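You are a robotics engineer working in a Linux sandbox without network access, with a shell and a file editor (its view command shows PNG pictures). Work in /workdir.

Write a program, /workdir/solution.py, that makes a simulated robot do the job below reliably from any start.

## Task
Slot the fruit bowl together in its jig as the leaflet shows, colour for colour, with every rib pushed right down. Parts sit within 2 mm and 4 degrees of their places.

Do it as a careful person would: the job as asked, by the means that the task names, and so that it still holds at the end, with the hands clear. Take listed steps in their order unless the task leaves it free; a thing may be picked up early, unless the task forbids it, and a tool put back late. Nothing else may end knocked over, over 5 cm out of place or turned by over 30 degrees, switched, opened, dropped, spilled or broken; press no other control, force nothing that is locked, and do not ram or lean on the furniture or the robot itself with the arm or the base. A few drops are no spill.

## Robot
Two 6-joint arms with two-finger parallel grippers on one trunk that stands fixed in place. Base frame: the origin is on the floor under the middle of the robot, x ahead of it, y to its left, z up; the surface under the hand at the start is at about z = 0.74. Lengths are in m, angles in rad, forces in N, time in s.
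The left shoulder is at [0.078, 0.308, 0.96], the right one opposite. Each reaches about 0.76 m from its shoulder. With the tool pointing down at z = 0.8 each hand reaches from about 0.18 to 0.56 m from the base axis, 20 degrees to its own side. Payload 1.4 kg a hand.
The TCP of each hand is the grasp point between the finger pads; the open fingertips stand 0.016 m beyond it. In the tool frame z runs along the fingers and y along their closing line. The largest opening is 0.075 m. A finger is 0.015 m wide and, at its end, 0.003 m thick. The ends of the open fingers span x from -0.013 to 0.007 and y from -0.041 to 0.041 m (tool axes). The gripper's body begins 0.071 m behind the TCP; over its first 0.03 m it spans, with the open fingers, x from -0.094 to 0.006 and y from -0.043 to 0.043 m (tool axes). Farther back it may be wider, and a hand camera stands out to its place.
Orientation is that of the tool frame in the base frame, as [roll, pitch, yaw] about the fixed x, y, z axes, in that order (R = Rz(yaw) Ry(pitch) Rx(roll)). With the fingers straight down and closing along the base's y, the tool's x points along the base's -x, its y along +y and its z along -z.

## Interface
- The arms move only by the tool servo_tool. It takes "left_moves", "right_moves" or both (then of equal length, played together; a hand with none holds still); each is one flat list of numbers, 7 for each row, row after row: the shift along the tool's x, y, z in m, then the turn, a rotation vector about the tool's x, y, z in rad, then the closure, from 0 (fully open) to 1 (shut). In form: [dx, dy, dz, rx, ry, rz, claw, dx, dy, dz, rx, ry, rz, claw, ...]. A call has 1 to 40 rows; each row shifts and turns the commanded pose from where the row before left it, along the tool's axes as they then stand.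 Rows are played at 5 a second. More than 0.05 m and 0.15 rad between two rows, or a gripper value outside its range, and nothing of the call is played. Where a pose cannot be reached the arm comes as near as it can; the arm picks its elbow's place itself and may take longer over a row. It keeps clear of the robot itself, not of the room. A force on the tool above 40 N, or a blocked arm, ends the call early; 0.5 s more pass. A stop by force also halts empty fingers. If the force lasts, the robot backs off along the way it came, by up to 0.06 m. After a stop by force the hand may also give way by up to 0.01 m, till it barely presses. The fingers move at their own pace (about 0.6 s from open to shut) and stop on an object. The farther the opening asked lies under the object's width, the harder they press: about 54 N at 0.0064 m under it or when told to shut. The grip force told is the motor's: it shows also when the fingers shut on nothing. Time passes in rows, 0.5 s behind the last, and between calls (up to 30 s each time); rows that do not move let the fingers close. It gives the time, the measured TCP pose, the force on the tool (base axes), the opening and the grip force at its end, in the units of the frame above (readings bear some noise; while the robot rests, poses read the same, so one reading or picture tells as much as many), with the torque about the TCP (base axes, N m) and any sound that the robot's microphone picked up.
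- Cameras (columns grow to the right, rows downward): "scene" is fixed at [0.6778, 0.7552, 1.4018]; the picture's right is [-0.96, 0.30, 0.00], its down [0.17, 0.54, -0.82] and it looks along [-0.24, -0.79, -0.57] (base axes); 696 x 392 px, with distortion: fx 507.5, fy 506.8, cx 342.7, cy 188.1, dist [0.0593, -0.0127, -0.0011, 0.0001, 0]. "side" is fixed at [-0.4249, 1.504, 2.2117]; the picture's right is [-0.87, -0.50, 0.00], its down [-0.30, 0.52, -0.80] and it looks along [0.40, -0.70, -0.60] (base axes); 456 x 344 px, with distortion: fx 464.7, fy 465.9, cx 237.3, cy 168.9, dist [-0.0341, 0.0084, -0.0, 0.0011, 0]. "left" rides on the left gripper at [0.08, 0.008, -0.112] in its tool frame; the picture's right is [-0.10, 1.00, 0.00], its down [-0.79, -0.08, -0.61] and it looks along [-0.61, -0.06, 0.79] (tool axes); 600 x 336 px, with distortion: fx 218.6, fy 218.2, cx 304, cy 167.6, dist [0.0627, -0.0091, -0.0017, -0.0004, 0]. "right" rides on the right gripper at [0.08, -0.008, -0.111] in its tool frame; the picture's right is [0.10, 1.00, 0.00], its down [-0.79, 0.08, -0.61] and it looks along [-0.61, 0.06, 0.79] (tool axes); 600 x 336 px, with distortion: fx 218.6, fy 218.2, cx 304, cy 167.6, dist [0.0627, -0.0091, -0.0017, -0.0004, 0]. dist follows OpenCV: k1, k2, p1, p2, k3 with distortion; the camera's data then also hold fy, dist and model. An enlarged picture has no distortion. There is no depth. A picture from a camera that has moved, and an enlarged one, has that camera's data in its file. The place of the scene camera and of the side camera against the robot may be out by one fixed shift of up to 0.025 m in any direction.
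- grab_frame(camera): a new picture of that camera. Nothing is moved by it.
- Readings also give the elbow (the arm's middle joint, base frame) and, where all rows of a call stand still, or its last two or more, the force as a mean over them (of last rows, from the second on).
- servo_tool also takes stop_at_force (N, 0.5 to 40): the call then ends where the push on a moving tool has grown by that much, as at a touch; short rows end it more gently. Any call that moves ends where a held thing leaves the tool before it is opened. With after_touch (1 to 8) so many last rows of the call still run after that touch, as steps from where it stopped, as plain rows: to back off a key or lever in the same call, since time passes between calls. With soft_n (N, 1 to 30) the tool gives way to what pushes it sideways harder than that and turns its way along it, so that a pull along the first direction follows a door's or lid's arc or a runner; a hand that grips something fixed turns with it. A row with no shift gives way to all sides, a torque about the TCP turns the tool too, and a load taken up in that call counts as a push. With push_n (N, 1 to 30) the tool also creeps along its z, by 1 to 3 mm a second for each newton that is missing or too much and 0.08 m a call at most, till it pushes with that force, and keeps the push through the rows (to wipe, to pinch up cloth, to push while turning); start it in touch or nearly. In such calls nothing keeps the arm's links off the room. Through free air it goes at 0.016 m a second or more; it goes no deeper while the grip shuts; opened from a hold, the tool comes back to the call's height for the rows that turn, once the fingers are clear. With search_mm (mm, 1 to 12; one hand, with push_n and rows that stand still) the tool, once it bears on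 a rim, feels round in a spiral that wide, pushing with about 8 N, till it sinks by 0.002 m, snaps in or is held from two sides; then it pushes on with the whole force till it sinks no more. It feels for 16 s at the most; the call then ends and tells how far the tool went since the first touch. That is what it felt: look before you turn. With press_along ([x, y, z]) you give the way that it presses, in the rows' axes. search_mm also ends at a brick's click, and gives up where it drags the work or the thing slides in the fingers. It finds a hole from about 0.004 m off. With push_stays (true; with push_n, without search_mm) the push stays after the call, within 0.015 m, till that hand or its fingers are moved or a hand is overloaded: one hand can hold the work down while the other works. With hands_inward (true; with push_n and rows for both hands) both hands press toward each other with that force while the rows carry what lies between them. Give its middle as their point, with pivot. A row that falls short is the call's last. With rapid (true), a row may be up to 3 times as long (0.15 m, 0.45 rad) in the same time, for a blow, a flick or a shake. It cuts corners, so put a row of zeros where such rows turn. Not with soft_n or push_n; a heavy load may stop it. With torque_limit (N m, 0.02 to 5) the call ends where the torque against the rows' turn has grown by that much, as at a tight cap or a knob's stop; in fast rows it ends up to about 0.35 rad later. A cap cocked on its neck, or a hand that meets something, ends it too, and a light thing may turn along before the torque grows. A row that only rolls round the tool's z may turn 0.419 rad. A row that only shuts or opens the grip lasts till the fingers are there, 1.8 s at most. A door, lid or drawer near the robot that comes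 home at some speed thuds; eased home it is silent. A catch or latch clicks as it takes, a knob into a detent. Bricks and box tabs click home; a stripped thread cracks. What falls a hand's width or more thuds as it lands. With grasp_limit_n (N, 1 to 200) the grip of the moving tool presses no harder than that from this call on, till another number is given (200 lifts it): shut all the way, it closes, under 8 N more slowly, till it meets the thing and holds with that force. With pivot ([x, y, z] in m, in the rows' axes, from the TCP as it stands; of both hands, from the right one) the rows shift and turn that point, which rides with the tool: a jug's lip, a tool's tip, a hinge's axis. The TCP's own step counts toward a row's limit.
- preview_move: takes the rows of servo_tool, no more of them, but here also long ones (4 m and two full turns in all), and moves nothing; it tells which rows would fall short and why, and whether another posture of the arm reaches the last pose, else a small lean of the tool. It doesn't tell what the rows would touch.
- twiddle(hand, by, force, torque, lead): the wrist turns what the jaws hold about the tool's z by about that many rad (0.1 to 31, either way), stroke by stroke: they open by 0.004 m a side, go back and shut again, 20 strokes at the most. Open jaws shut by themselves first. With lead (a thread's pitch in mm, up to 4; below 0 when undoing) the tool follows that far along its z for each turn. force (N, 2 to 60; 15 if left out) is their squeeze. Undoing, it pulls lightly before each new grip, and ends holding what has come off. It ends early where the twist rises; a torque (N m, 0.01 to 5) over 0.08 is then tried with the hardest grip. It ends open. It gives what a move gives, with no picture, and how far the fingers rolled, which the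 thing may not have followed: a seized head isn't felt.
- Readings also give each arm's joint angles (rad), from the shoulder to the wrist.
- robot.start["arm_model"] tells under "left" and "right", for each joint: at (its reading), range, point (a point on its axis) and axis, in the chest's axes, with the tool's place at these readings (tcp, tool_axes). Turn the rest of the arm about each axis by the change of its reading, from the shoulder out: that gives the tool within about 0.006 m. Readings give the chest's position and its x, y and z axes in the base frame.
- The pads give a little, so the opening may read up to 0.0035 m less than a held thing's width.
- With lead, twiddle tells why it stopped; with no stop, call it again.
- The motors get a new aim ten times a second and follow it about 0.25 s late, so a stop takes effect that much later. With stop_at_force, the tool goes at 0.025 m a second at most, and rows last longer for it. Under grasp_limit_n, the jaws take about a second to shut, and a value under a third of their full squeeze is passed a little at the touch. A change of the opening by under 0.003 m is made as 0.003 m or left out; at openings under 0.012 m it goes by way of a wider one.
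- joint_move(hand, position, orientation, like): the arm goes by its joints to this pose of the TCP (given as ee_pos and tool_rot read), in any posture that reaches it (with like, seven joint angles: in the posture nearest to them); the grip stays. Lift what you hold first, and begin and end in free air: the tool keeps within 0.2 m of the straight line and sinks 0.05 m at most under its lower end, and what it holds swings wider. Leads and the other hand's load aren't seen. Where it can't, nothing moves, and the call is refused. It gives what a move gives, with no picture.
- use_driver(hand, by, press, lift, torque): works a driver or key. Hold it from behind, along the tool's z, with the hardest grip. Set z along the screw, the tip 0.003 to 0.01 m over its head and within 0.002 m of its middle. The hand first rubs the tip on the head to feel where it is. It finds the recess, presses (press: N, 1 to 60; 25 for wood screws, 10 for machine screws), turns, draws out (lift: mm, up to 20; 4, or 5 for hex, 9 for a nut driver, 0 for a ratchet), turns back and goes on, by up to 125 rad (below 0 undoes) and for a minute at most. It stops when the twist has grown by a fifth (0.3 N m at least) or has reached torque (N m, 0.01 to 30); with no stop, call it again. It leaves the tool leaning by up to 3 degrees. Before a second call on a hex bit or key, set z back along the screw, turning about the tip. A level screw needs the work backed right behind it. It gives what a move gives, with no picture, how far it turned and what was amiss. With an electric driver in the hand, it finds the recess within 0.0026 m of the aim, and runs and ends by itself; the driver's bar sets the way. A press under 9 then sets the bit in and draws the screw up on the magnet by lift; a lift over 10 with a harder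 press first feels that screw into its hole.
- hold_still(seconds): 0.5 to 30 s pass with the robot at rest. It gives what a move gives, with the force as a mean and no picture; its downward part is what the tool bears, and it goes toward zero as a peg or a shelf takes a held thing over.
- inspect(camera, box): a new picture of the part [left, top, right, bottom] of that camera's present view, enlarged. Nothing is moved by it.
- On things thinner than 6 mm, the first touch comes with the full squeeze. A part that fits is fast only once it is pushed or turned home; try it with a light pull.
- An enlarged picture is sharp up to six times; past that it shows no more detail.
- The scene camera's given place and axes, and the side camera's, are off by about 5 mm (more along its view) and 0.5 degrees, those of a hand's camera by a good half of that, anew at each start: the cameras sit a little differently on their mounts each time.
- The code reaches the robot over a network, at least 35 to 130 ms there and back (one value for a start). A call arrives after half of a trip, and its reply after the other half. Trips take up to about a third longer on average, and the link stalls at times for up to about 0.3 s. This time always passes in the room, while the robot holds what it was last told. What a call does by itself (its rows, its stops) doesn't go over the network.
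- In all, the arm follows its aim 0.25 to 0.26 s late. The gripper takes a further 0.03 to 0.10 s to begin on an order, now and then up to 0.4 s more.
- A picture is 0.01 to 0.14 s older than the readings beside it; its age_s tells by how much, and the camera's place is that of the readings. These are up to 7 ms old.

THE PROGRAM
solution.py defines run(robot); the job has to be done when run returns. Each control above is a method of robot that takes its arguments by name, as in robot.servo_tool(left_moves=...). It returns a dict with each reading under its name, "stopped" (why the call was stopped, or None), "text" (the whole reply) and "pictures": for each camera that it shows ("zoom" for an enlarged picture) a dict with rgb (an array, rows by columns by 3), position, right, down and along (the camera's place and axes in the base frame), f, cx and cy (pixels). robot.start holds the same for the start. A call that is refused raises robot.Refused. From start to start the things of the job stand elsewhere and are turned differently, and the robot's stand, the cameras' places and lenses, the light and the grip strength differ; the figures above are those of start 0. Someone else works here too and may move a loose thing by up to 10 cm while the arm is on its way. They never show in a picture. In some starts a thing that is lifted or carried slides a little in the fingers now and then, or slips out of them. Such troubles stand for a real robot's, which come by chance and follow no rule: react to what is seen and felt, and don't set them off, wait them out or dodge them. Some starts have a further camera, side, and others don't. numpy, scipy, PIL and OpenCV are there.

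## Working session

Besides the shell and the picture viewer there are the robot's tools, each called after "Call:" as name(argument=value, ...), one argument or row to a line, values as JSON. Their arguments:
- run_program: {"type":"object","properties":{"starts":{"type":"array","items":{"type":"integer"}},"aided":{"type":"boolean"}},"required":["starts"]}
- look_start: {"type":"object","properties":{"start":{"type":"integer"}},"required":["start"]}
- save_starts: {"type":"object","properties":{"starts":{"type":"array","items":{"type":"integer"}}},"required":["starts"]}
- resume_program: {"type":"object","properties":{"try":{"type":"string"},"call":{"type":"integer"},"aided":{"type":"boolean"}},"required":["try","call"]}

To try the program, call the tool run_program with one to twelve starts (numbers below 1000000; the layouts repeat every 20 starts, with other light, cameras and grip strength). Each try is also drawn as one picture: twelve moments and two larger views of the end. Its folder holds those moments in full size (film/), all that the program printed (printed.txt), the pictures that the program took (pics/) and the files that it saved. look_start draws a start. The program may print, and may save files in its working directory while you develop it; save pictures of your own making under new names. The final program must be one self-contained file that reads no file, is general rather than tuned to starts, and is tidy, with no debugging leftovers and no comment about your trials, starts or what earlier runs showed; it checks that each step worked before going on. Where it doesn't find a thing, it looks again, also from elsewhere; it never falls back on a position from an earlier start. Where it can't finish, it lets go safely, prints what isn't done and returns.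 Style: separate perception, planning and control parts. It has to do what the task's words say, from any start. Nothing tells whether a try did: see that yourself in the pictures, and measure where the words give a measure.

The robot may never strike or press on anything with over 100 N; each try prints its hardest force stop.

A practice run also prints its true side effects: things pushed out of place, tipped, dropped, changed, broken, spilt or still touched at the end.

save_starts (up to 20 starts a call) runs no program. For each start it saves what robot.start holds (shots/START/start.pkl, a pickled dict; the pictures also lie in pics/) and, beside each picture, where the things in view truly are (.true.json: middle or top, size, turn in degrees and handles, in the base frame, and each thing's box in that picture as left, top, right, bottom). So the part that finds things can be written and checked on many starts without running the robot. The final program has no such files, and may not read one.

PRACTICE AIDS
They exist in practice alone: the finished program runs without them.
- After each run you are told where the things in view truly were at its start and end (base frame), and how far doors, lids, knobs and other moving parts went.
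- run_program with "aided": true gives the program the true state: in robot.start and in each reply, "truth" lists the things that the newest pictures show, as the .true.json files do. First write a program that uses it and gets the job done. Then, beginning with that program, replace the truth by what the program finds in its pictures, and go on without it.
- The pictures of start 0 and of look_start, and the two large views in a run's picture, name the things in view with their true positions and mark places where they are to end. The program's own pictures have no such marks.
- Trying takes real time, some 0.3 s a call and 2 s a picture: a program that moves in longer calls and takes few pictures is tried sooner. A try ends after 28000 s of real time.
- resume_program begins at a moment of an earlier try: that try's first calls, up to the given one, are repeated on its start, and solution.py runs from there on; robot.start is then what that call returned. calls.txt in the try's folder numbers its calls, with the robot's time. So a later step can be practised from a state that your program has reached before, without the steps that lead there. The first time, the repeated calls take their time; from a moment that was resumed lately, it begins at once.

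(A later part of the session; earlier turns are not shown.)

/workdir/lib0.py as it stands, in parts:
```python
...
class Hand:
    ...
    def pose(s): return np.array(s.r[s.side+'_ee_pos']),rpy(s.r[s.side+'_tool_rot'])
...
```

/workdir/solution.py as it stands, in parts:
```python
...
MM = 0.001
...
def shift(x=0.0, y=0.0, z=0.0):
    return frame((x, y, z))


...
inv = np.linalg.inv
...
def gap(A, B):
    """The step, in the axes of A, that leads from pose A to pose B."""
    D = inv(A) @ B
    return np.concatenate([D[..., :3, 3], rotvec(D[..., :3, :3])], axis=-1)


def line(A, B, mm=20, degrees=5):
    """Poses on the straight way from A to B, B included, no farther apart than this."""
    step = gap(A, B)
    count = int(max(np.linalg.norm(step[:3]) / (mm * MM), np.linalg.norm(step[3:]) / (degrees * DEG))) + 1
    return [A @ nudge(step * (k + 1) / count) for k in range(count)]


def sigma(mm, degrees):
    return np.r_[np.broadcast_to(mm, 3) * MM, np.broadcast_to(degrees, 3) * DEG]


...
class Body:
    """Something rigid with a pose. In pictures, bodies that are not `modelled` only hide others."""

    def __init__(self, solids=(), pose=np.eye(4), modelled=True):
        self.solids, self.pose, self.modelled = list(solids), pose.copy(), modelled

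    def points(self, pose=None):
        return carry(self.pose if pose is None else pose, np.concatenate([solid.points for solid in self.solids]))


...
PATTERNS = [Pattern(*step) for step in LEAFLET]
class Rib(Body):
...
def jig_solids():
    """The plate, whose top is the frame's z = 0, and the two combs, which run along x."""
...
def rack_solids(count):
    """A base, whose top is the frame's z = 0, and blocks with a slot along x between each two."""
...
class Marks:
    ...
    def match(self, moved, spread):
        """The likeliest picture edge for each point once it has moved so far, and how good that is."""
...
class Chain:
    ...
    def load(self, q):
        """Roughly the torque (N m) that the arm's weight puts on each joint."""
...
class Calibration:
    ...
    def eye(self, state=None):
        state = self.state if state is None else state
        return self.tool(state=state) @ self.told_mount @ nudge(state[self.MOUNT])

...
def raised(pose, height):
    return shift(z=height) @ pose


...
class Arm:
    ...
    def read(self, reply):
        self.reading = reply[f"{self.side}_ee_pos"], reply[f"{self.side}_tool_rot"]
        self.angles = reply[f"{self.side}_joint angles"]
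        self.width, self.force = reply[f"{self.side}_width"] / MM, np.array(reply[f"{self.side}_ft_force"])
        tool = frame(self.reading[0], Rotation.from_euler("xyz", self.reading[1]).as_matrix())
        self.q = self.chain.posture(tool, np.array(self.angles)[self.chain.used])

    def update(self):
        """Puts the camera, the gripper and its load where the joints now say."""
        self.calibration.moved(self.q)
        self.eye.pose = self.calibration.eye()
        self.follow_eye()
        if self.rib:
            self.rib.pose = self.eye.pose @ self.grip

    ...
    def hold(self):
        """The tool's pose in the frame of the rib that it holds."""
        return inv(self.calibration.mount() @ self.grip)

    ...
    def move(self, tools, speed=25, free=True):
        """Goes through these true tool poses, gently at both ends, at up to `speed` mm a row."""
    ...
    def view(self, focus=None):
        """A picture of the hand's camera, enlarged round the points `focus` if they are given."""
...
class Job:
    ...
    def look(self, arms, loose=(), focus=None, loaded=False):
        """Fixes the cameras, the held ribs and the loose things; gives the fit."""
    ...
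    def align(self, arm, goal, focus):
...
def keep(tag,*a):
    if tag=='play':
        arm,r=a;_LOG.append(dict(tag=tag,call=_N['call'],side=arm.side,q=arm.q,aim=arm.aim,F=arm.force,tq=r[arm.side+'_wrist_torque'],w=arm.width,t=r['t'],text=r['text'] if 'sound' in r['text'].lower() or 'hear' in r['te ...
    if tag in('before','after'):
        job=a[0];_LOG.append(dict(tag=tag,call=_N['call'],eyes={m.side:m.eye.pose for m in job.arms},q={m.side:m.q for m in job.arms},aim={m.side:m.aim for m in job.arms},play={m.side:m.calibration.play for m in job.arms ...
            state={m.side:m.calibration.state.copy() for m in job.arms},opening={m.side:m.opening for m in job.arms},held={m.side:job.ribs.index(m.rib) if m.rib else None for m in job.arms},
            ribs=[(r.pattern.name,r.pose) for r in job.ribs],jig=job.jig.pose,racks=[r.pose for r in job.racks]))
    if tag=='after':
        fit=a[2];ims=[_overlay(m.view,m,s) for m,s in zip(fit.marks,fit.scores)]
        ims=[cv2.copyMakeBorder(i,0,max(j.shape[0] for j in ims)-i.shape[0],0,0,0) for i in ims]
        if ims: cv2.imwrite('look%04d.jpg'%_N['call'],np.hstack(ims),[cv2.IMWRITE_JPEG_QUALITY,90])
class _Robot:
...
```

```bash
cd /workdir && grep -E "ROUTE|RELEASED|pushed|low|align|STOPPED|TEXT|real" runs/011_start0/log.txt | cut -c1-210 | tail -n +38
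```

```text
 214  align [ 0.3 -0.3  0.4 -0.2  0.1 -0.0]
 217  align [ 0.7 -0.3  0.3 -0.4 -0.0  0.1]
 217 low 0.0
 220 pushed 0 [-0.2 -0.1  0.1 -0.1  0.0 -0.1] model [ 0.2  0.3 -0.7  0.0 -0.0 -0.1] F [-3.3 -1.5  3.6] lag [  4.8   9.4   9.0 -10.5   6.2   0.1]
 223 pushed 1 [-0.1 -0.2  0.0 -0.1  0.0 -0.1] model [ 0.3  0.1 -0.7 -0.1 -0.0 -0.1] F [ 0.9 -1.0  4.8] lag [  4.6  16.9  14.3 -22.6   5.9   0.0]
 226 pushed 2 [-0.1 -0.2  0.1 -0.1  0.0 -0.1] model [ 0.4 -0.0 -1.0 -0.1 -0.0 -0.0] F [ 2.5 -0.1  6.1] lag [  4.9  23.8  19.9 -34.6   6.0   0.1]
 229 pushed 3 [-0.1 -0.4  0.0 -0.1  0.0 -0.2] model [ 0.6 -0.7 -1.1 -0.1  0.0 -0.1] F [ 1.2 -0.5  5.3] lag [  5.3  30.3  27.1 -46.5   6.0  -1.5]
 234 RELEASED long padauk rib [-0.0  0.2  0.2  0.7  0.1 -0.1] sup 0.72
 234 ROUTE long maple rib left [-6.8  0.0 42.8] left [-6.8  0.0 42.8] 0.0
 250  align [ 1.8  0.4  1.1  0.2 -0.1  0.0]
 255  align [1.3 1.8 1.3 0.5 0.1 0.1]
 258  align [ 0.3  0.4  0.5  0.4  0.2 -0.1]
 261  align [ 0.3 -0.2 -0.5  0.0  0.2 -0.0]
 261 low 0.0
 264 pushed 0 [-0.1  0.1  1.3 -0.0 -0.3 -0.0] model [-0.1  0.0  1.3  0.0 -0.2 -0.0] F [0.4, 0.0, 0.3] lag [  5.7  10.3  12.2 -10.0  10.0   4.8]
 267 pushed 1 [-0.1  0.1  0.4  0.0 -0.2  0.0] model [-0.2  0.0 -0.0  0.1 -0.2  0.0] F [-0.3  0.7  3.6] lag [  5.4  17.5  13.5 -17.5   9.5   4.5]
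 270 pushed 2 [-0.1  0.2  0.4  0.1 -0.2  0.1] model [-0.1  0.0 -0.3  0.0 -0.2  0.1] F [0.1 0.1 4.9] lag [  5.3  25.2  18.7 -30.2   9.0   4.2]
 273 pushed 3 [-0.1  0.3  0.2  0.1 -0.1  0.2] model [-0.1  0.2 -0.5  0.0 -0.1  0.1] F [-0.6  0.5  7.9] lag [  4.9  33.3  23.1 -41.7   8.6   3.1]
 278 RELEASED long maple rib [-0.1  0.3  0.2  0.0 -0.1  0.1] sup 0.74
 278 ROUTE long maple rib left [-93.0   0.0  50.8] right [-52.8   0.0  47.7] 11.207105690643452
 308  align [ 0.4 -5.4 11.1 -1.2  0.0 -0.1]
 313  align [ 0.2 -0.3 -2.8 -0.3  0.0  0.2]
 316  align [ 0.4 -2.4  3.0 -0.5  0.0  0.1]
 320  align [-0.9 -1.3 -2.8 -0.1  0.2  0.1]
 325  align [ 0.6 -0.2  8.2  0.2 -0.0  0.1]
 330  align [ -0.1   0.7 -13.1   0.2   0.3  -0.0]
 333 low 0.0
 336 pushed 0 [-0.2 -0.4  0.5  0.1 -0.3 -0.2] model [-1.2 -0.4  0.1  0.1 -0.1 -0.2] F [-2.2  0.7  0.8] lag [ 4.3  3.1 -9.6  6.5  7.4  1.1]
 339 pushed 1 [-0.2 -0.4  0.5  0.2 -0.3 -0.2] model [-0.9 -0.5 -0.1  0.1 -0.1 -0.2] F [1.9 0.9 1.5] lag [  3.8   4.8   5.9 -10.3   7.3   0.7]
 342 pushed 2 [-0.1 -0.4  0.5  0.2 -0.3 -0.2] model [-0.4 -0.6 -0.2  0.1 -0.2 -0.2] F [6.5 0.6 3.2] lag [  3.8   8.9  17.3 -24.2   7.4   0.4]
 345 pushed 3 [-0.1 -0.5  0.5  0.2 -0.3 -0.2] model [-0.4 -0.7 -0.9  0.2 -0.2 -0.2] F [ 2.7 -2.1  6.2] lag [  3.9  13.7  24.4 -34.9   7.8  -0.1]
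 350 RELEASED long maple rib [ 0.1 -0.2  0.3  1.7 -0.0 -0.1] sup 0.81
 350 ROUTE short walnut rib right [-104.8    0.0   59.1] right [-104.8    0.0   59.1] 8.444309681735515
 366  align [ 1.3 -0.6  0.2  0.0 -0.5 -0.2]
 371  align [-0.1  0.2  1.5  0.2 -0.2  0.1]
 374  align [-0.0  0.1 -0.4 -0.1 -0.1 -0.1]
 374 low 0.0
 377 pushed 0 [-0.2  0.1  0.9  0.1 -0.1  0.0] model [ 0.1  0.1  1.3  0.2 -0.2  0.0] F [-0.7, -1.0, 1.0] lag [ 5.3 15.9  2.3 -3.4  9.6  8.6]
 380 pushed 1 [-0.1  0.0  0.4  0.0 -0.2 -0.0] model [-0.1  0.3  0.5  0.1 -0.2  0.0] F [0.4 0.3 4.9] lag [  3.9  23.2   6.6 -14.3   9.6   7.8]
 383 pushed 2 [-0.1  0.0  0.4 -0.0 -0.2 -0.0] model [-0.1  0.3  0.2  0.0 -0.2  0.0] F [0.6 0.3 5.2] lag [  3.9  30.7  12.8 -27.9   9.6   7.9]
 386 pushed 3 [-0.0 -0.0  0.4 -0.1 -0.2 -0.0] model [ 0.1  0.4 -0.1 -0.0 -0.3  0.0] F [1.9 2.0 9.3] lag [  4.6  38.3  18.4 -40.0   9.2   7.5]
 391 RELEASED short walnut rib [ 0.1 -0.1  0.2  0.0 -0.0 -0.0] sup 0.65
 391 ROUTE short padauk rib right [-38.1   0.0  35.0] right [-38.1   0.0  35.0] 5.498006424286735
 407  align [ 0.2  1.3 -0.6  0.1 -0.0 -0.0]
 412  align [-0.2 -0.4  0.8 -0.3  0.0  0.1]
 415  align [ 1.2  0.4 -0.8 -0.0 -0.2  0.0]
 419  align [-0.3 -0.2  1.5 -0.1  0.1  0.0]
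 419 low 3.0
 422 pushed 0 [ 0.0 -0.1  2.7  0.1 -0.2  0.0] model [-0.1 -0.0  2.4  0.1 -0.2  0.0] F [0.1, 0.6, 1.0] lag [ 1.1 12.7  4.1 -5.9 -0.8 -1.3]
 427 RELEASED short padauk rib [-0.0  0.3  0.2  0.1 -0.1  0.1] sup 0.74
 427 ROUTE short padauk rib right [-38.1   0.0  35.0] right [-38.1   0.0  35.0] 6.435565205344324
 443  align [ 1.4 -0.4  1.0  0.1 -0.4 -0.1]
 448  align [ 2.0  1.7  1.3  0.4 -0.3 -0.0]
 452  align [ 0.1  0.3  0.7  0.1  0.1 -0.0]
 455  align [ 1.4  0.1  3.9  0.1 -0.3 -0.1]
 460  align [ 0.2 -0.2  3.2  0.1 -0.1  0.0]
 460 low 0.0
 463 pushed 0 [ 0.1 -0.2  0.5  0.1 -0.1 -0.0] model [-0.6 -0.0 -0.0  0.1 -0.0  0.1] F [-0.3, 0.0, 1.0] lag [-0.4 16.2  1.3 -4.1 -0.6 -2.4]
 466 pushed 1 [ 0.1 -0.2  0.3  0.1 -0.1 -0.0] model [-0.5  0.0 -0.4  0.1 -0.0  0.1] F [-1.4 -1.3  3.0] lag [ -0.7  21.4   9.7 -17.7  -0.7  -2.6]
 469 pushed 2 [ 0.1 -0.1  0.3  0.1 -0.1 -0.0] model [-0.3  0.3 -0.5  0.1 -0.0  0.1] F [1.6 0.2 6.6] lag [ -0.0  26.3  19.8 -32.5  -0.3  -2.1]
 472 pushed 3 [ 0.2 -0.2  0.3  0.1 -0.1 -0.0] model [-0.4  0.4 -0.8  0.1  0.0  0.1] F [1.4 2.6 6.5] lag [ -0.2  33.1  25.9 -45.3  -0.3  -2.3]
 477 RELEASED short padauk rib [ 0.2 -0.0  0.2  0.1 -0.0 -0.0] sup 0.72
 477 ROUTE short oak rib right [-4.1  0.0 44.0] right [-4.1  0.0 44.0] 6.419188263973917
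 494  align [ 0.6  0.1 -0.9 -0.4  0.1 -0.1]
 497  align [ 1.6 -0.1 -0.1 -0.1 -0.4 -0.2]
 500  align [ 0.4  0.0  1.7 -0.1 -0.2 -0.1]
 500 low 4.0
 503 pushed 0 [-0.1 -0.0  5.6 -0.2  0.2 -0.3] model [-0.4  0.4  5.2 -0.2  0.2 -0.3] F [0.1, -0.1, 0.8] lag [  5.5  14.5   9.7 -14.0   9.2   8.3]
 508 RELEASED short oak rib [-0.0  0.0  0.1 -0.1 -0.0 -0.2] sup 0.80
 508 ROUTE short oak rib right [-40.8   0.0  44.2] right [-40.8   0.0  44.2] 8.246278136554889
 526  align [ 2.3  1.0  4.8  0.0 -0.6 -0.1]
 531  align [ 1.5  0.9  2.7 -0.1 -0.3  0.0]
 536  align [ 1.5  1.7  4.6  0.0 -0.3  0.0]
 539  align [-0.1  0.2  0.4 -0.3 -0.1  0.0]
 542  align [-0.3  0.5  1.0 -0.2  0.1  0.0]
 542 low 4.0
 545 pushed 0 [-0.1  0.3  4.1  0.5 -0.1 -0.0] model [-0.3  0.2  4.3  0.5 -0.1 -0.0] F [-3.4 -3.8 -0.3] lag [ 4.6 18.2 -6.5 -0.1  8.1  3.4]
 550 RELEASED short oak rib [-0.2  0.1  0.2  0.4  0.0 -0.2] sup 0.69
 550 ROUTE short maple rib right [-5.5  0.0 52.0] right [-5.5  0.0 52.0] 7.159866693713669
 566  align [0.4 1.1 1.3 0.1 0.4 0.1]
 570  align [-0.3 -0.6  1.8 -0.2  0.7 -0.1]
 573  align [ 0.3 -1.0  0.1 -0.2  0.3 -0.2]
 577  align [-0.1 -0.6  0.3 -0.3  0.2 -0.1]
 577 low 6.0
 580 pushed 0 [-0.2  0.2 18.6  0.6  0.7  0.1] model [-0.5 -0.1 17.6  0.6  0.8  0.2] F [ 0.0 -1.4  4.5] lag [  5.1  35.8   4.6 -24.0   8.8   4.3]
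 583 pushed 1 [-0.8  0.5 13.9  0.3  2.5  0.2] model [-1.1  0.2 12.8  0.4  2.5  0.3] F [-2.2 -0.7  4.8] lag [  5.7  33.6  11.9 -27.4   8.8   3.9]
 586 pushed 2 [-0.8  0.5 13.3  0.3  2.9  0.3] model [-1.2  0.4 12.1  0.4  3.0  0.3] F [ 0.2 -0.6  7.0] lag [  5.6  40.3  18.2 -39.5   8.7   3.7]
 589 pushed 3 [-0.9  0.5 12.6  0.3  3.2  0.3] model [-1.1  0.2 10.8  0.4  3.3  0.3] F [-3.6 -1.5  8.5] lag [  4.4  48.2  20.2 -47.4   7.7   5.0]
 594 RELEASED short maple rib [-0.9  0.6 12.7  1.0  3.7  0.0] sup 0.69
 594 ROUTE short maple rib right [-97.3   0.0  52.9] left [-39.5   0.0  56.8] 10.852678889460886
 604 real time 765
```

View /workdir/runs/011_start0/film.png

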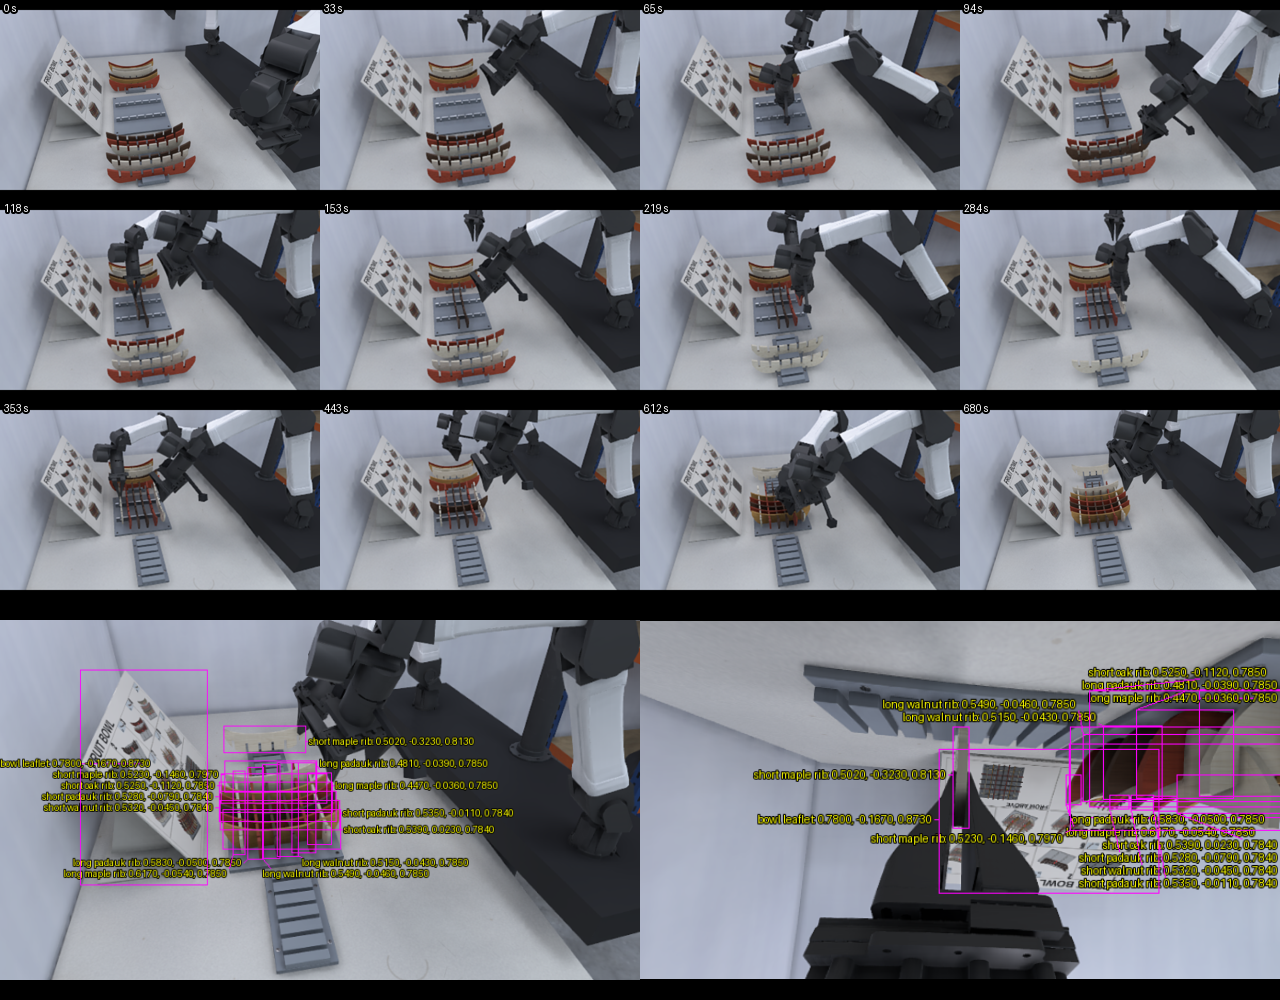

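```bash
cd /workdir && ls runs/011_start0/pics | tail -30 | tr '\n' ' '; sed -n '575,596p' runs/011_start0/calls.txt | cut -c1-150; python3 - <<'E'
import cv2,numpy as np
a=[cv2.imread(f'/workdir/runs/011_start0/look{n:04d}.jpg') for n in (577,580,594)]
print([i.shape for i in a])
cv2.imwrite('/workdir/m1.png',np.vstack(a))
E
```

```text
623_zoom.json 623_zoom.png 624_right.json 624_right.png 626_zoom.json 626_zoom.png 627_right.json 627_right.png 629_zoom.json 629_zoom.png 630_right.json 630_right.png 632_zoom.json 632_zoom.png 633_right.json 633_right.png 635_zoom.json 635_zoom.png 636_right.json 636_right.png 640_zoom.json 640_zoom.png 641_zoom.json 641_zoom.png 644_right.json 644_right.png 646_right.json 646_right.png 649_right.json 649_right.png 575 650.3 s servo_tool
576 650.3 s inspect
577 650.4 s grab_frame
578 653.2 s servo_tool
579 653.3 s inspect
580 653.3 s grab_frame
581 654.6 s servo_tool
582 654.7 s inspect
583 654.7 s grab_frame
584 656.0 s servo_tool
585 656.0 s inspect
586 656.1 s grab_frame
587 657.4 s servo_tool
588 657.4 s inspect
589 657.5 s grab_frame
590 658.9 s servo_tool
591 660.0 s servo_tool
592 661.6 s servo_tool
593 661.6 s inspect
594 661.7 s inspect
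595 668.5 s servo_tool
596 672.7 s servo_tool
[(336, 1200, 3), (336, 1200, 3), (332, 1200, 3)]
```

View /workdir/m1.png

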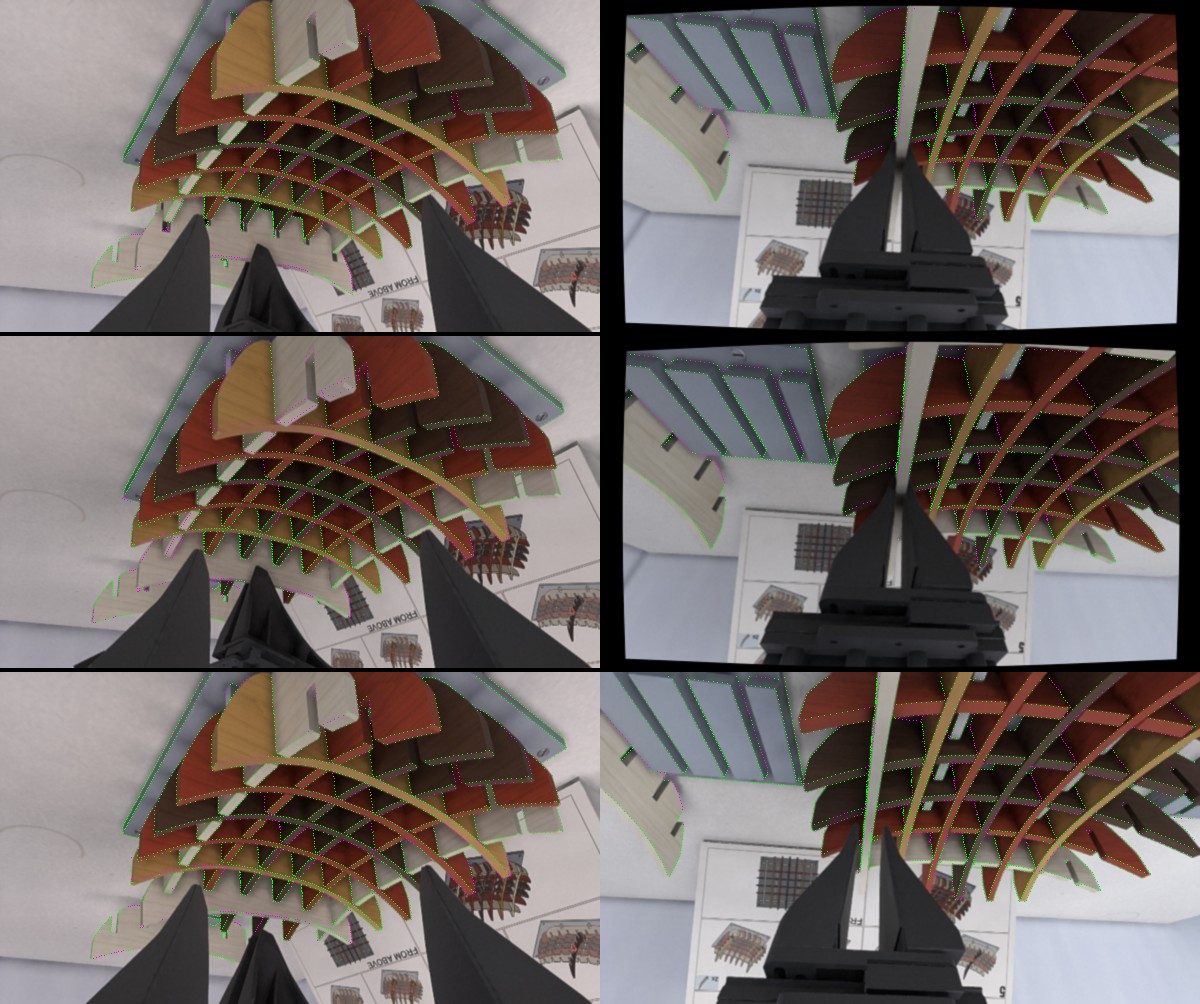

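```bash
cd /workdir && python3 - <<'E'
import cv2,numpy as np,pickle,glob
fs=sorted(glob.glob('runs/011_start0/pics/6[01]*_zoom.png'))
print(fs)
a=cv2.imread('runs/011_start0/pics/649_right.png')
b=cv2.imread('runs/011_start0/pics/641_zoom.png')
c=cv2.imread(fs[-2])
cv2.imwrite('m1.png',np.hstack([cv2.resize(b[40:240,0:200],None,fx=3,fy=3,interpolation=cv2.INTER_CUBIC),cv2.resize(c[130:330,60:360],None,fx=3,fy=3,interpolation=cv2.INTER_CUBIC)]))
np.set_printoptions(precision=3,suppress=True,linewidth=200)
st,L=pickle.load(open('runs/011_start0/log.pkl','rb'))
for e in L:
    if e['tag']=='play' and 299<e['call']<337 and e['side']=='right': print(e['call'],e['q'],np.round((e['aim']-e['q'])*1000),e['F'])
E
sed -n '/^ 30[0-9]/p;/^ 31[0-9]/p' runs/011_start0/log.txt | grep -v " eye" | cut -c1-170
```

```text
['runs/011_start0/pics/608_zoom.png', 'runs/011_start0/pics/611_zoom.png', 'runs/011_start0/pics/616_zoom.png', 'runs/011_start0/pics/619_zoom.png']
302 [ 0.244  1.236  0.471  1.075  0.97  -1.199] [  1.  23. -40.  21.  -7.  -3.] [-4.9 -0.3  0.5]
306 [ 0.243  1.264  0.55   1.003  0.951 -1.2  ] [-2.  3. -9. -0. -8. -3.] [ 1.4  0.6 -0.7]
309 [ 0.242  1.268  0.488  1.044  0.958 -1.201] [-1. -2.  6. -9.  1.  0.] [-5.9  0.  -0.7]
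310 [ 0.242  1.273  0.476  1.052  0.957 -1.202] [  0.  -6.  15. -12.   1.   2.] [-2.1  0.2 -0.7]
311 [ 0.241  1.266  0.491  1.041  0.957 -1.194] [ 1.  4. -8.  5.  1.  3.] [-1.   0.2 -0.1]
314 [ 0.242  1.256  0.567  0.981  0.956 -1.195] [  3. -13. -13.   3.   6.  -8.] [5.5 0.3 0.8]
317 [ 0.244  1.25   0.536  0.985  0.956 -1.202] [  1.  -2.  27. -20.   2.  -6.] [-4.9 -1.3  0.4]
318 [ 0.242  1.249  0.562  0.982  0.954 -1.197] [ 2. -1. 24. -7. 10.  8.] [-8.  -2.1 -0.2]
321 [ 0.241  1.258  0.574  0.964  0.959 -1.204] [ 2. -6. -1.  9. 13. -4.] [9.2 2.8 0.4]
322 [ 0.243  1.259  0.588  0.952  0.959 -1.198] [ -0.  -5. -15.  27.   7.   6.] [-4.5 -0.9  0. ]
323 [ 0.242  1.253  0.592  0.952  0.96  -1.197] [  0.   4. -49.  57.   2.   2.] [ 2.8 -0.2  0.5]
326 [ 0.243  1.255  0.514  1.019  0.957 -1.198] [ -0.   2.  14.  -7. -11.   3.] [-4.5 -1.2  0.1]
327 [ 0.242  1.276  0.566  0.959  0.953 -1.2  ] [  1. -21.   5.  18.  -2.   3.] [8.2 1.2 0.4]
328 [ 0.241  1.265  0.489  1.043  0.954 -1.2  ] [ 1.  1. 11. -5. -2.  1.] [-5.6 -0.9 -0.3]
331 [ 0.24   1.273  0.513  1.019  0.953 -1.2  ] [  2.  -8.  38. -32.   8.   1.] [ 1.6 -0.9  0.3]
332 [ 0.239  1.279  0.536  0.988  0.953 -1.201] [  2. -10.  -4.   7.   4.   2.] [-4.5 -0.4  0.6]
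333 [ 0.24   1.275  0.51   1.012  0.949 -1.199] [ -0.  -1. -10.   9. -11.  -2.] [ 1.9  0.3 -0.7]
334 [ 0.245  1.269  0.592  0.938  0.955 -1.195] [ 4.  0. -4.  3.  6.  2.] [-2.2  0.7  0.8]
 300 way left 18.0 0.964
 301 way right 17.3 1.022
 302 way left 18.0 0.907
 305  grip [ 0.0  0.6  1.5 -0.2  0.9 -0.2] sup [0.71, 0.71] doubt [0.4 0.3 0.3 0.3 0.2 0.2]
 308  grip [ 0.1  0.0  0.0 -0.0 -0.2  0.0] sup [0.78, 0.68] doubt [0.5 0.3 0.4 0.4 0.2 0.2]
 308  align [ 0.4 -5.4 11.1 -1.2  0.0 -0.1]
 308   settle right [ 0.4 -5.4 11.1 -1.2  0.0 -0.1]
 309   settle right [ 0.3 -0.1 -2.6 -0.1 -0.1 -0.0]
 310   settle right [ 0.4  0.1 -2.9 -0.1 -0.1 -0.1]
 313  grip [ 0.1 -0.1 -0.1 -0.0 -0.0  0.0] sup [0.71, 0.72] doubt [0.4 0.3 0.3 0.3 0.2 0.2]
 313  align [ 0.2 -0.3 -2.8 -0.3  0.0  0.2]
 316  grip [0.1 0.2 0.1 0.0 0.0 0.1] sup [0.77, 0.7] doubt [0.5 0.3 0.4 0.4 0.2 0.2]
 316  align [ 0.4 -2.4  3.0 -0.5  0.0  0.1]
 316   settle right [ 0.4 -2.4  3.0 -0.5  0.0  0.1]
 317   settle right [-2.4  6.4 -9.3  1.5  0.6 -0.2]
 318   settle right [-0.3  0.1 -1.7  0.1  0.2 -0.0]
```

View /workdir/m1.png

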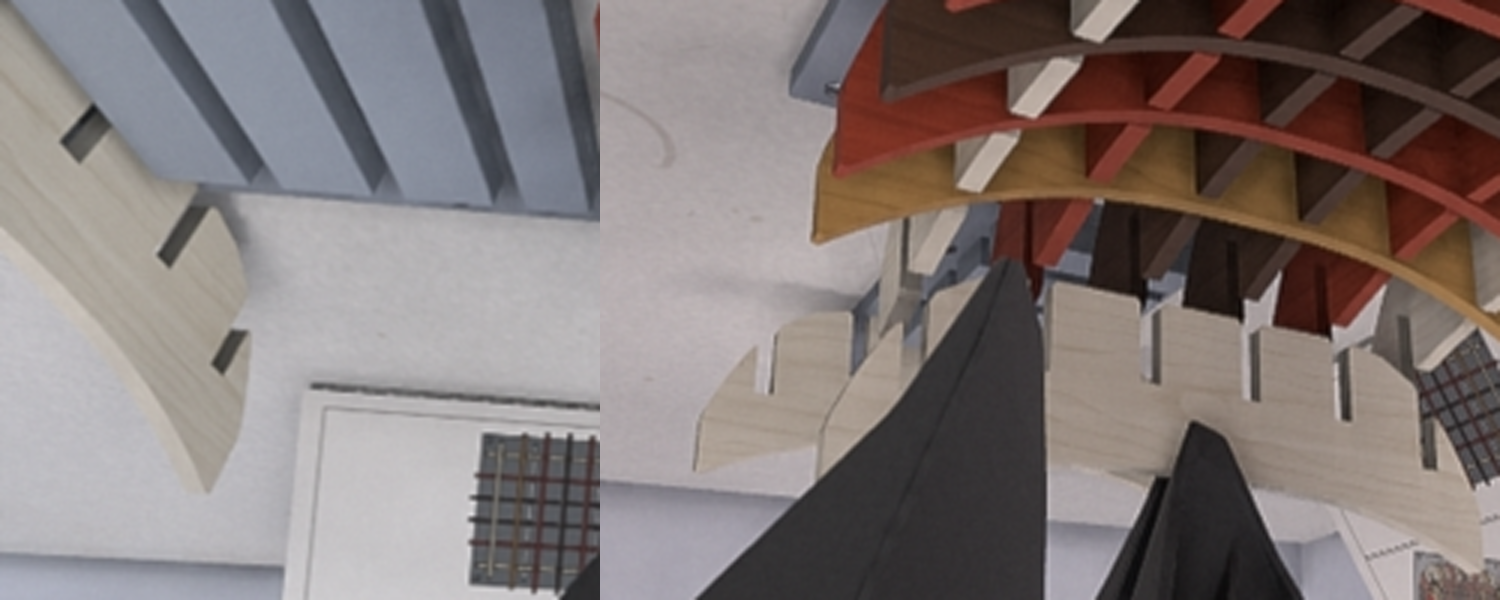

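```bash
cd /workdir && cat > devtail.py <<'E'

# ---- development only ----
import pickle as _pk, time as _time, traceback as _tb, json as _js
np.set_printoptions(precision=1,suppress=True,linewidth=220,floatmode='fixed')
U6=sigma(1,1)
_LOG=[];_N=dict(call=0,pics=0,t0=_time.time(),wait=0.0)
RESUME=None
def note(*a):
    with open('log.txt','a') as f: print('%4d'%_N['call'],*[np.round(x,2).tolist() if isinstance(x,np.ndarray) and x.size and np.abs(x).max()<1.01 and len(x)<6 else x for x in a],file=f)
def _overlay(view,m,sc):
    im=np.clip(view.rgb,0,255).astype(np.uint8)[:,:,::-1].copy()
    for p,s in zip(np.round(m.pixels).astype(int),sc): im[p[1],p[0]]=(0,255,0) if s>0.4 else (255,0,255)
    return im
def _state(job):
    A=job.arms
    return dict(call=_N['call'],eyes={m.side:m.eye.pose for m in A},q={m.side:m.q for m in A},aim={m.side:m.aim for m in A},play={m.side:m.calibration.play for m in A},
            state={m.side:m.calibration.state.copy() for m in A},cov={m.side:m.calibration.covariance.astype(np.float32) for m in A},lag={m.side:m.lag.copy() for m in A},
            opening={m.side:m.opening for m in A},held={m.side:job.ribs.index(m.rib) if m.rib else None for m in A},
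            ribs=[(r.pattern.name,r.pose) for r in job.ribs],jig=job.jig.pose if job.jig else None,racks=[r.pose for r in job.racks],seated={job.ribs.index(r):s for r,s in job.seated.items()})
def keep(tag,*a):
    if tag=='play':
        arm,r=a;_LOG.append(dict(tag=tag,call=_N['call'],side=arm.side,q=arm.q,aim=arm.aim,angles=arm.angles,F=arm.force,tq=r[arm.side+'_wrist_torque'],w=arm.width,t=r['t']))
    if tag in('before','after','mark'): _LOG.append(dict(_state(a[0]),tag=tag))
    if tag=='after':
        fit=a[2];ims=[_overlay(m.view,m,s) for m,s in zip(fit.marks,fit.scores)]
        ims=[cv2.copyMakeBorder(i,0,max(j.shape[0] for j in ims)-i.shape[0],0,0,0) for i in ims]
        if ims: cv2.imwrite('look%04d.jpg'%_N['call'],np.hstack(ims),[cv2.IMWRITE_JPEG_QUALITY,85])
class _Robot:
    def __init__(s,r): s._r=r;s.start=r.start;s.Refused=r.Refused
    def __getattr__(s,n):
        def f(**k):
            t=_time.time();r=getattr(s._r,n)(**k);_N['wait']+=_time.time()-t;_N['call']+=1;_N['pics']+=n in('grab_frame','inspect')
            if r.get('stopped'): note('STOPPED',r['stopped'])
            if n=='servo_tool':
                extra=[l for l in r['text'].split('\n') if not l.startswith(('t:','left','right','chest'))]
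                if extra: note('TEXT',extra)
            return r
        return f
def _restore(robot,folder,call):
    start,log=_pk.load(open(folder+'/log.pkl','rb'))
    start=dict(start,pictures={})
    for c in ('left','right','scene'):
        p=_js.load(open(f'{folder}/pics/000_{c}.json')) if 'pictures0' not in start else start['pictures0'][c]
        start['pictures'][c]=dict(p,rgb=np.zeros((336,600,3),np.uint8))
    class F:
        def joint_move(s,**k): return start
    f=F();f.start=start;job=Job(f);job.robot=robot;robot.start=start
    e=[e for e in log if e['tag']!='play' and e['call']<=call][-1]
    PN={p.name:p for p in PATTERNS}
    job.jig=Body(jig_solids(),e['jig']);job.racks=[Body(rack_solids(n),p) for n,p in zip((6,7),e['racks'])];job.ribs=[Rib(PN[n],p) for n,p in e['ribs']]
    job.seated={job.ribs[k]:s for k,s in e.get('seated',{}).items()}
    for m in job.arms:
        s=m.side;m.robot=robot;c=m.calibration
        m.q=c.q=e['q'][s];m.aim=e['aim'][s];c.play=e['play'][s];c.state=e['state'][s].copy();m.opening=e['opening'][s]
        c.covariance=e['cov'][s].astype(float) if 'cov' in e else c.covariance*0.01
        if 'lag' in e: m.lag=e['lag'][s].copy()
        if e['held'][s] is not None: m.rib=job.ribs[e['held'][s]];m.grip=inv(e['eyes'][s])@m.rib.pose
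        for p in log:
            if p['tag']=='play' and p['side']==s and e['call']<p['call']<=call: m.q,m.aim=p['q'],p['aim'];m.update()
        m.update()
    _N['call']=call
    return job
_run=run
def run(robot):
    r=_Robot(robot)
    try:
        if RESUME: experiment(_restore(r,*RESUME))
        else: _run(r)
    except Exception: note(_tb.format_exc());print(_tb.format_exc()[-400:])
    note('real time',round(_time.time()-_N['t0']),'robot',round(_N['wait']),'pics',_N['pics'])
    st={k:v for k,v in r.start.items() if k!='pictures'};st['pictures0']={c:{k:v for k,v in p.items() if k!='rgb'} for c,p in r.start['pictures'].items()}
    _pk.dump((st,_LOG),open('log.pkl','wb'))
E
cat > build.py <<'E'
import glob,sys,re,os
src=''.join(open(f).read() for f in sorted(glob.glob('/workdir/src/*.py')))
if 'final' in sys.argv:
    src=''.join(l for l in src.splitlines(True) if not re.match(r'\s*(note|keep)\(',l))
else:
    src+=open('/workdir/devtail.py').read()+'\n'.join(open(a).read() if os.path.exists(a) else a for a in sys.argv[1:])+'\n'
compile(src,'solution.py','exec')
open('/workdir/solution.py','w').write(src)
E
mkdir -p exp; cat > exp/rock.py <<'E'
RESUME=('/workdir/runs/011_start0',577)
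def experiment(job):
    arm=job.arms[1];rib=arm.rib;seat=job.jig.pose@shift(y=-0.102)
    focus=np.r_[rib.points(seat),rib.points(raised(seat,0.05))]
    def show(tag):
        fit=job.look(job.arms,focus=focus,loaded=True);note('##',tag,gap(seat,fit.poses[rib])/U6,arm.force);return gap(seat,fit.poses[rib])
    for trial in range(4):
        hs=np.arange(23,12,-1.5)
        amp=[1.5,1.0,2.0,1.5][trial]
        way=[raised(seat,0.026)]+[raised(seat,h*MM)@shift(x=amp*MM*(-1)**k) for k,h in enumerate(hs)]+[raised(seat,0.010),raised(seat,0.007)]
        tools=[]
        last=arm.hand.pose
        for w in way: tools+=line(last,w@arm.hold(),2);last=tools[-1]
        arm.move(tools,1.5,free=False)
        show('rock %.1f'%amp)
        arm.move(line(arm.hand.pose,raised(seat,0.031)@arm.hold(),4),5,free=False)
        job.align(arm,raised(seat,0.031),focus)
    for trial in range(3):
        arm.move(line(arm.hand.pose,raised(seat,0.010)@arm.hold(),3),5,free=False)
        show('plain')
        arm.move(line(arm.hand.pose,raised(seat,0.031)@arm.hold(),4),5,free=False)
        job.align(arm,raised(seat,0.031),focus)
E
python3 build.py exp/rock.py
```

```text
(no output)
```

Call:
resume_program(
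  try="011_start0",
  call=577,
)

```text
start 0: the program ran to its end; ended at 730 s after 70 calls; force stops 0; side effects: bowl short is still touched; picture: runs/012_start0/film.png
truly, at the start (base frame, m): long maple rib middle [0.558, 0.203, 0.785], turned -6.0 degrees; long padauk rib middle [0.568, 0.298, 0.785], turned -6.0 degrees; long walnut rib middle [0.551, 0.139, 0.785], turned -6.0 degrees; long walnut rib middle [0.561, 0.235, 0.785], turned -6.0 degrees; long padauk rib middle [0.555, 0.171, 0.785], turned -6.0 degrees; long maple rib middle [0.565, 0.267, 0.785], turned -6.0 degrees; short maple rib middle [0.499, -0.356, 0.785], turned -6.0 degrees; short oak rib middle [0.509, -0.26, 0.784], turned -6.0 degrees; short padauk rib middle [0.493, -0.42, 0.784], turned -6.0 degrees; short walnut rib middle [0.506, -0.292, 0.784], turned -6.0 degrees; short padauk rib middle [0.513, -0.229, 0.784], turned -6.0 degrees; short oak rib middle [0.496, -0.388, 0.784], turned -6.0 degrees; short maple rib middle [0.503, -0.324, 0.785], turned -6.0 degrees
truly, at the end (base frame, m): long maple rib middle [0.447, -0.036, 0.785], turned -96.0 degrees; long padauk rib middle [0.583, -0.05, 0.785], turned -96.0 degrees; long walnut rib middle [0.515, -0.043, 0.785], turned -96.0 degrees; long walnut rib middle [0.549, -0.047, 0.785], turned -96.0 degrees; long padauk rib middle [0.481, -0.04, 0.785], turned -96.0 degrees; long maple rib middle [0.616, -0.054, 0.785], turned -96.0 degrees; short maple rib middle [0.521, -0.146, 0.816], turned -6.0 degrees; short oak rib middle [0.539, 0.023, 0.784], turned -6.0 degrees; short padauk rib middle [0.528, -0.079, 0.784], turned -6.0 degrees; short walnut rib middle [0.532, -0.045, 0.784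], turned -6.0 degrees; short padauk rib middle [0.535, -0.011, 0.784], turned -6.0 degrees; short oak rib middle [0.525, -0.112, 0.784], turned -6.0 degrees; short maple rib middle [0.503, -0.324, 0.785], turned -6.0 degrees; bowl leaflet middle [0.78, -0.167, 0.873], turned -97.0 degrees
```

```bash
cd /workdir; grep -E "##|align|STOPPED|TEXT|real|Error" runs/012_start0/log.txt | cut -c1-210
```

```text
 580 ## rock 1.5 [-0.1  0.5  5.5  0.6 -0.1  0.2] [0.1, 0.2, -0.1]
 583  align [ 0.3  0.1  5.6 -0.0 -0.5  0.2]
 588  align [ 0.5  0.1  1.8 -0.1 -0.4  0.1]
 591 ## rock 1.0 [-0.7  0.6  6.5  0.8  0.8  0.4] [0.2 1.4 0.6]
 594  align [ 0.4  0.2  7.1  0.2 -0.1  0.0]
 597  align [ 0.1  0.4 -1.6  0.0  0.3  0.2]
 601 ## rock 2.0 [-0.7  0.9  6.2  1.1  0.5  0.4] [0.7 0.6 1.3]
 604  align [ 0.4  0.2  6.9 -0.0  0.1  0.0]
 607  align [-0.5 -0.1 -1.7 -0.2  0.6  0.2]
 611 ## rock 1.5 [-0.2  1.0  5.2  1.0 -0.0  0.3] [-2.2 -0.8  0.7]
 614  align [-0.3  0.0  4.7 -0.3 -0.3  0.2]
 618  align [-0.6 -0.1  0.3 -0.5 -0.2  0.0]
 621 ## plain [0.3 0.5 9.9 0.7 0.1 0.1] [0.9, 0.0, 0.2]
 624  align [ 0.4  0.1  6.2 -0.3 -0.4  0.1]
 627  align [-0.3  0.2 -1.4 -0.5  0.1  0.2]
 630 ## plain [-0.0  0.5 12.5  0.9  0.5  0.2] [0.2, 0.8, 0.9]
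 633  align [-0.6  0.1  4.9 -0.2  0.5  0.1]
 638  align [ 0.0  0.0  1.3 -0.4  0.6  0.1]
 641 ## plain [ 0.6  0.2 17.2  0.4 -0.7 -0.0] [-2.0  0.0  2.9]
 644  align [ 0.5  0.3  5.0 -0.1 -0.2  0.1]
 647  align [-0.3  0.2  0.5 -0.2  0.2  0.2]
 647 real time 579 robot 108 pics 42
```

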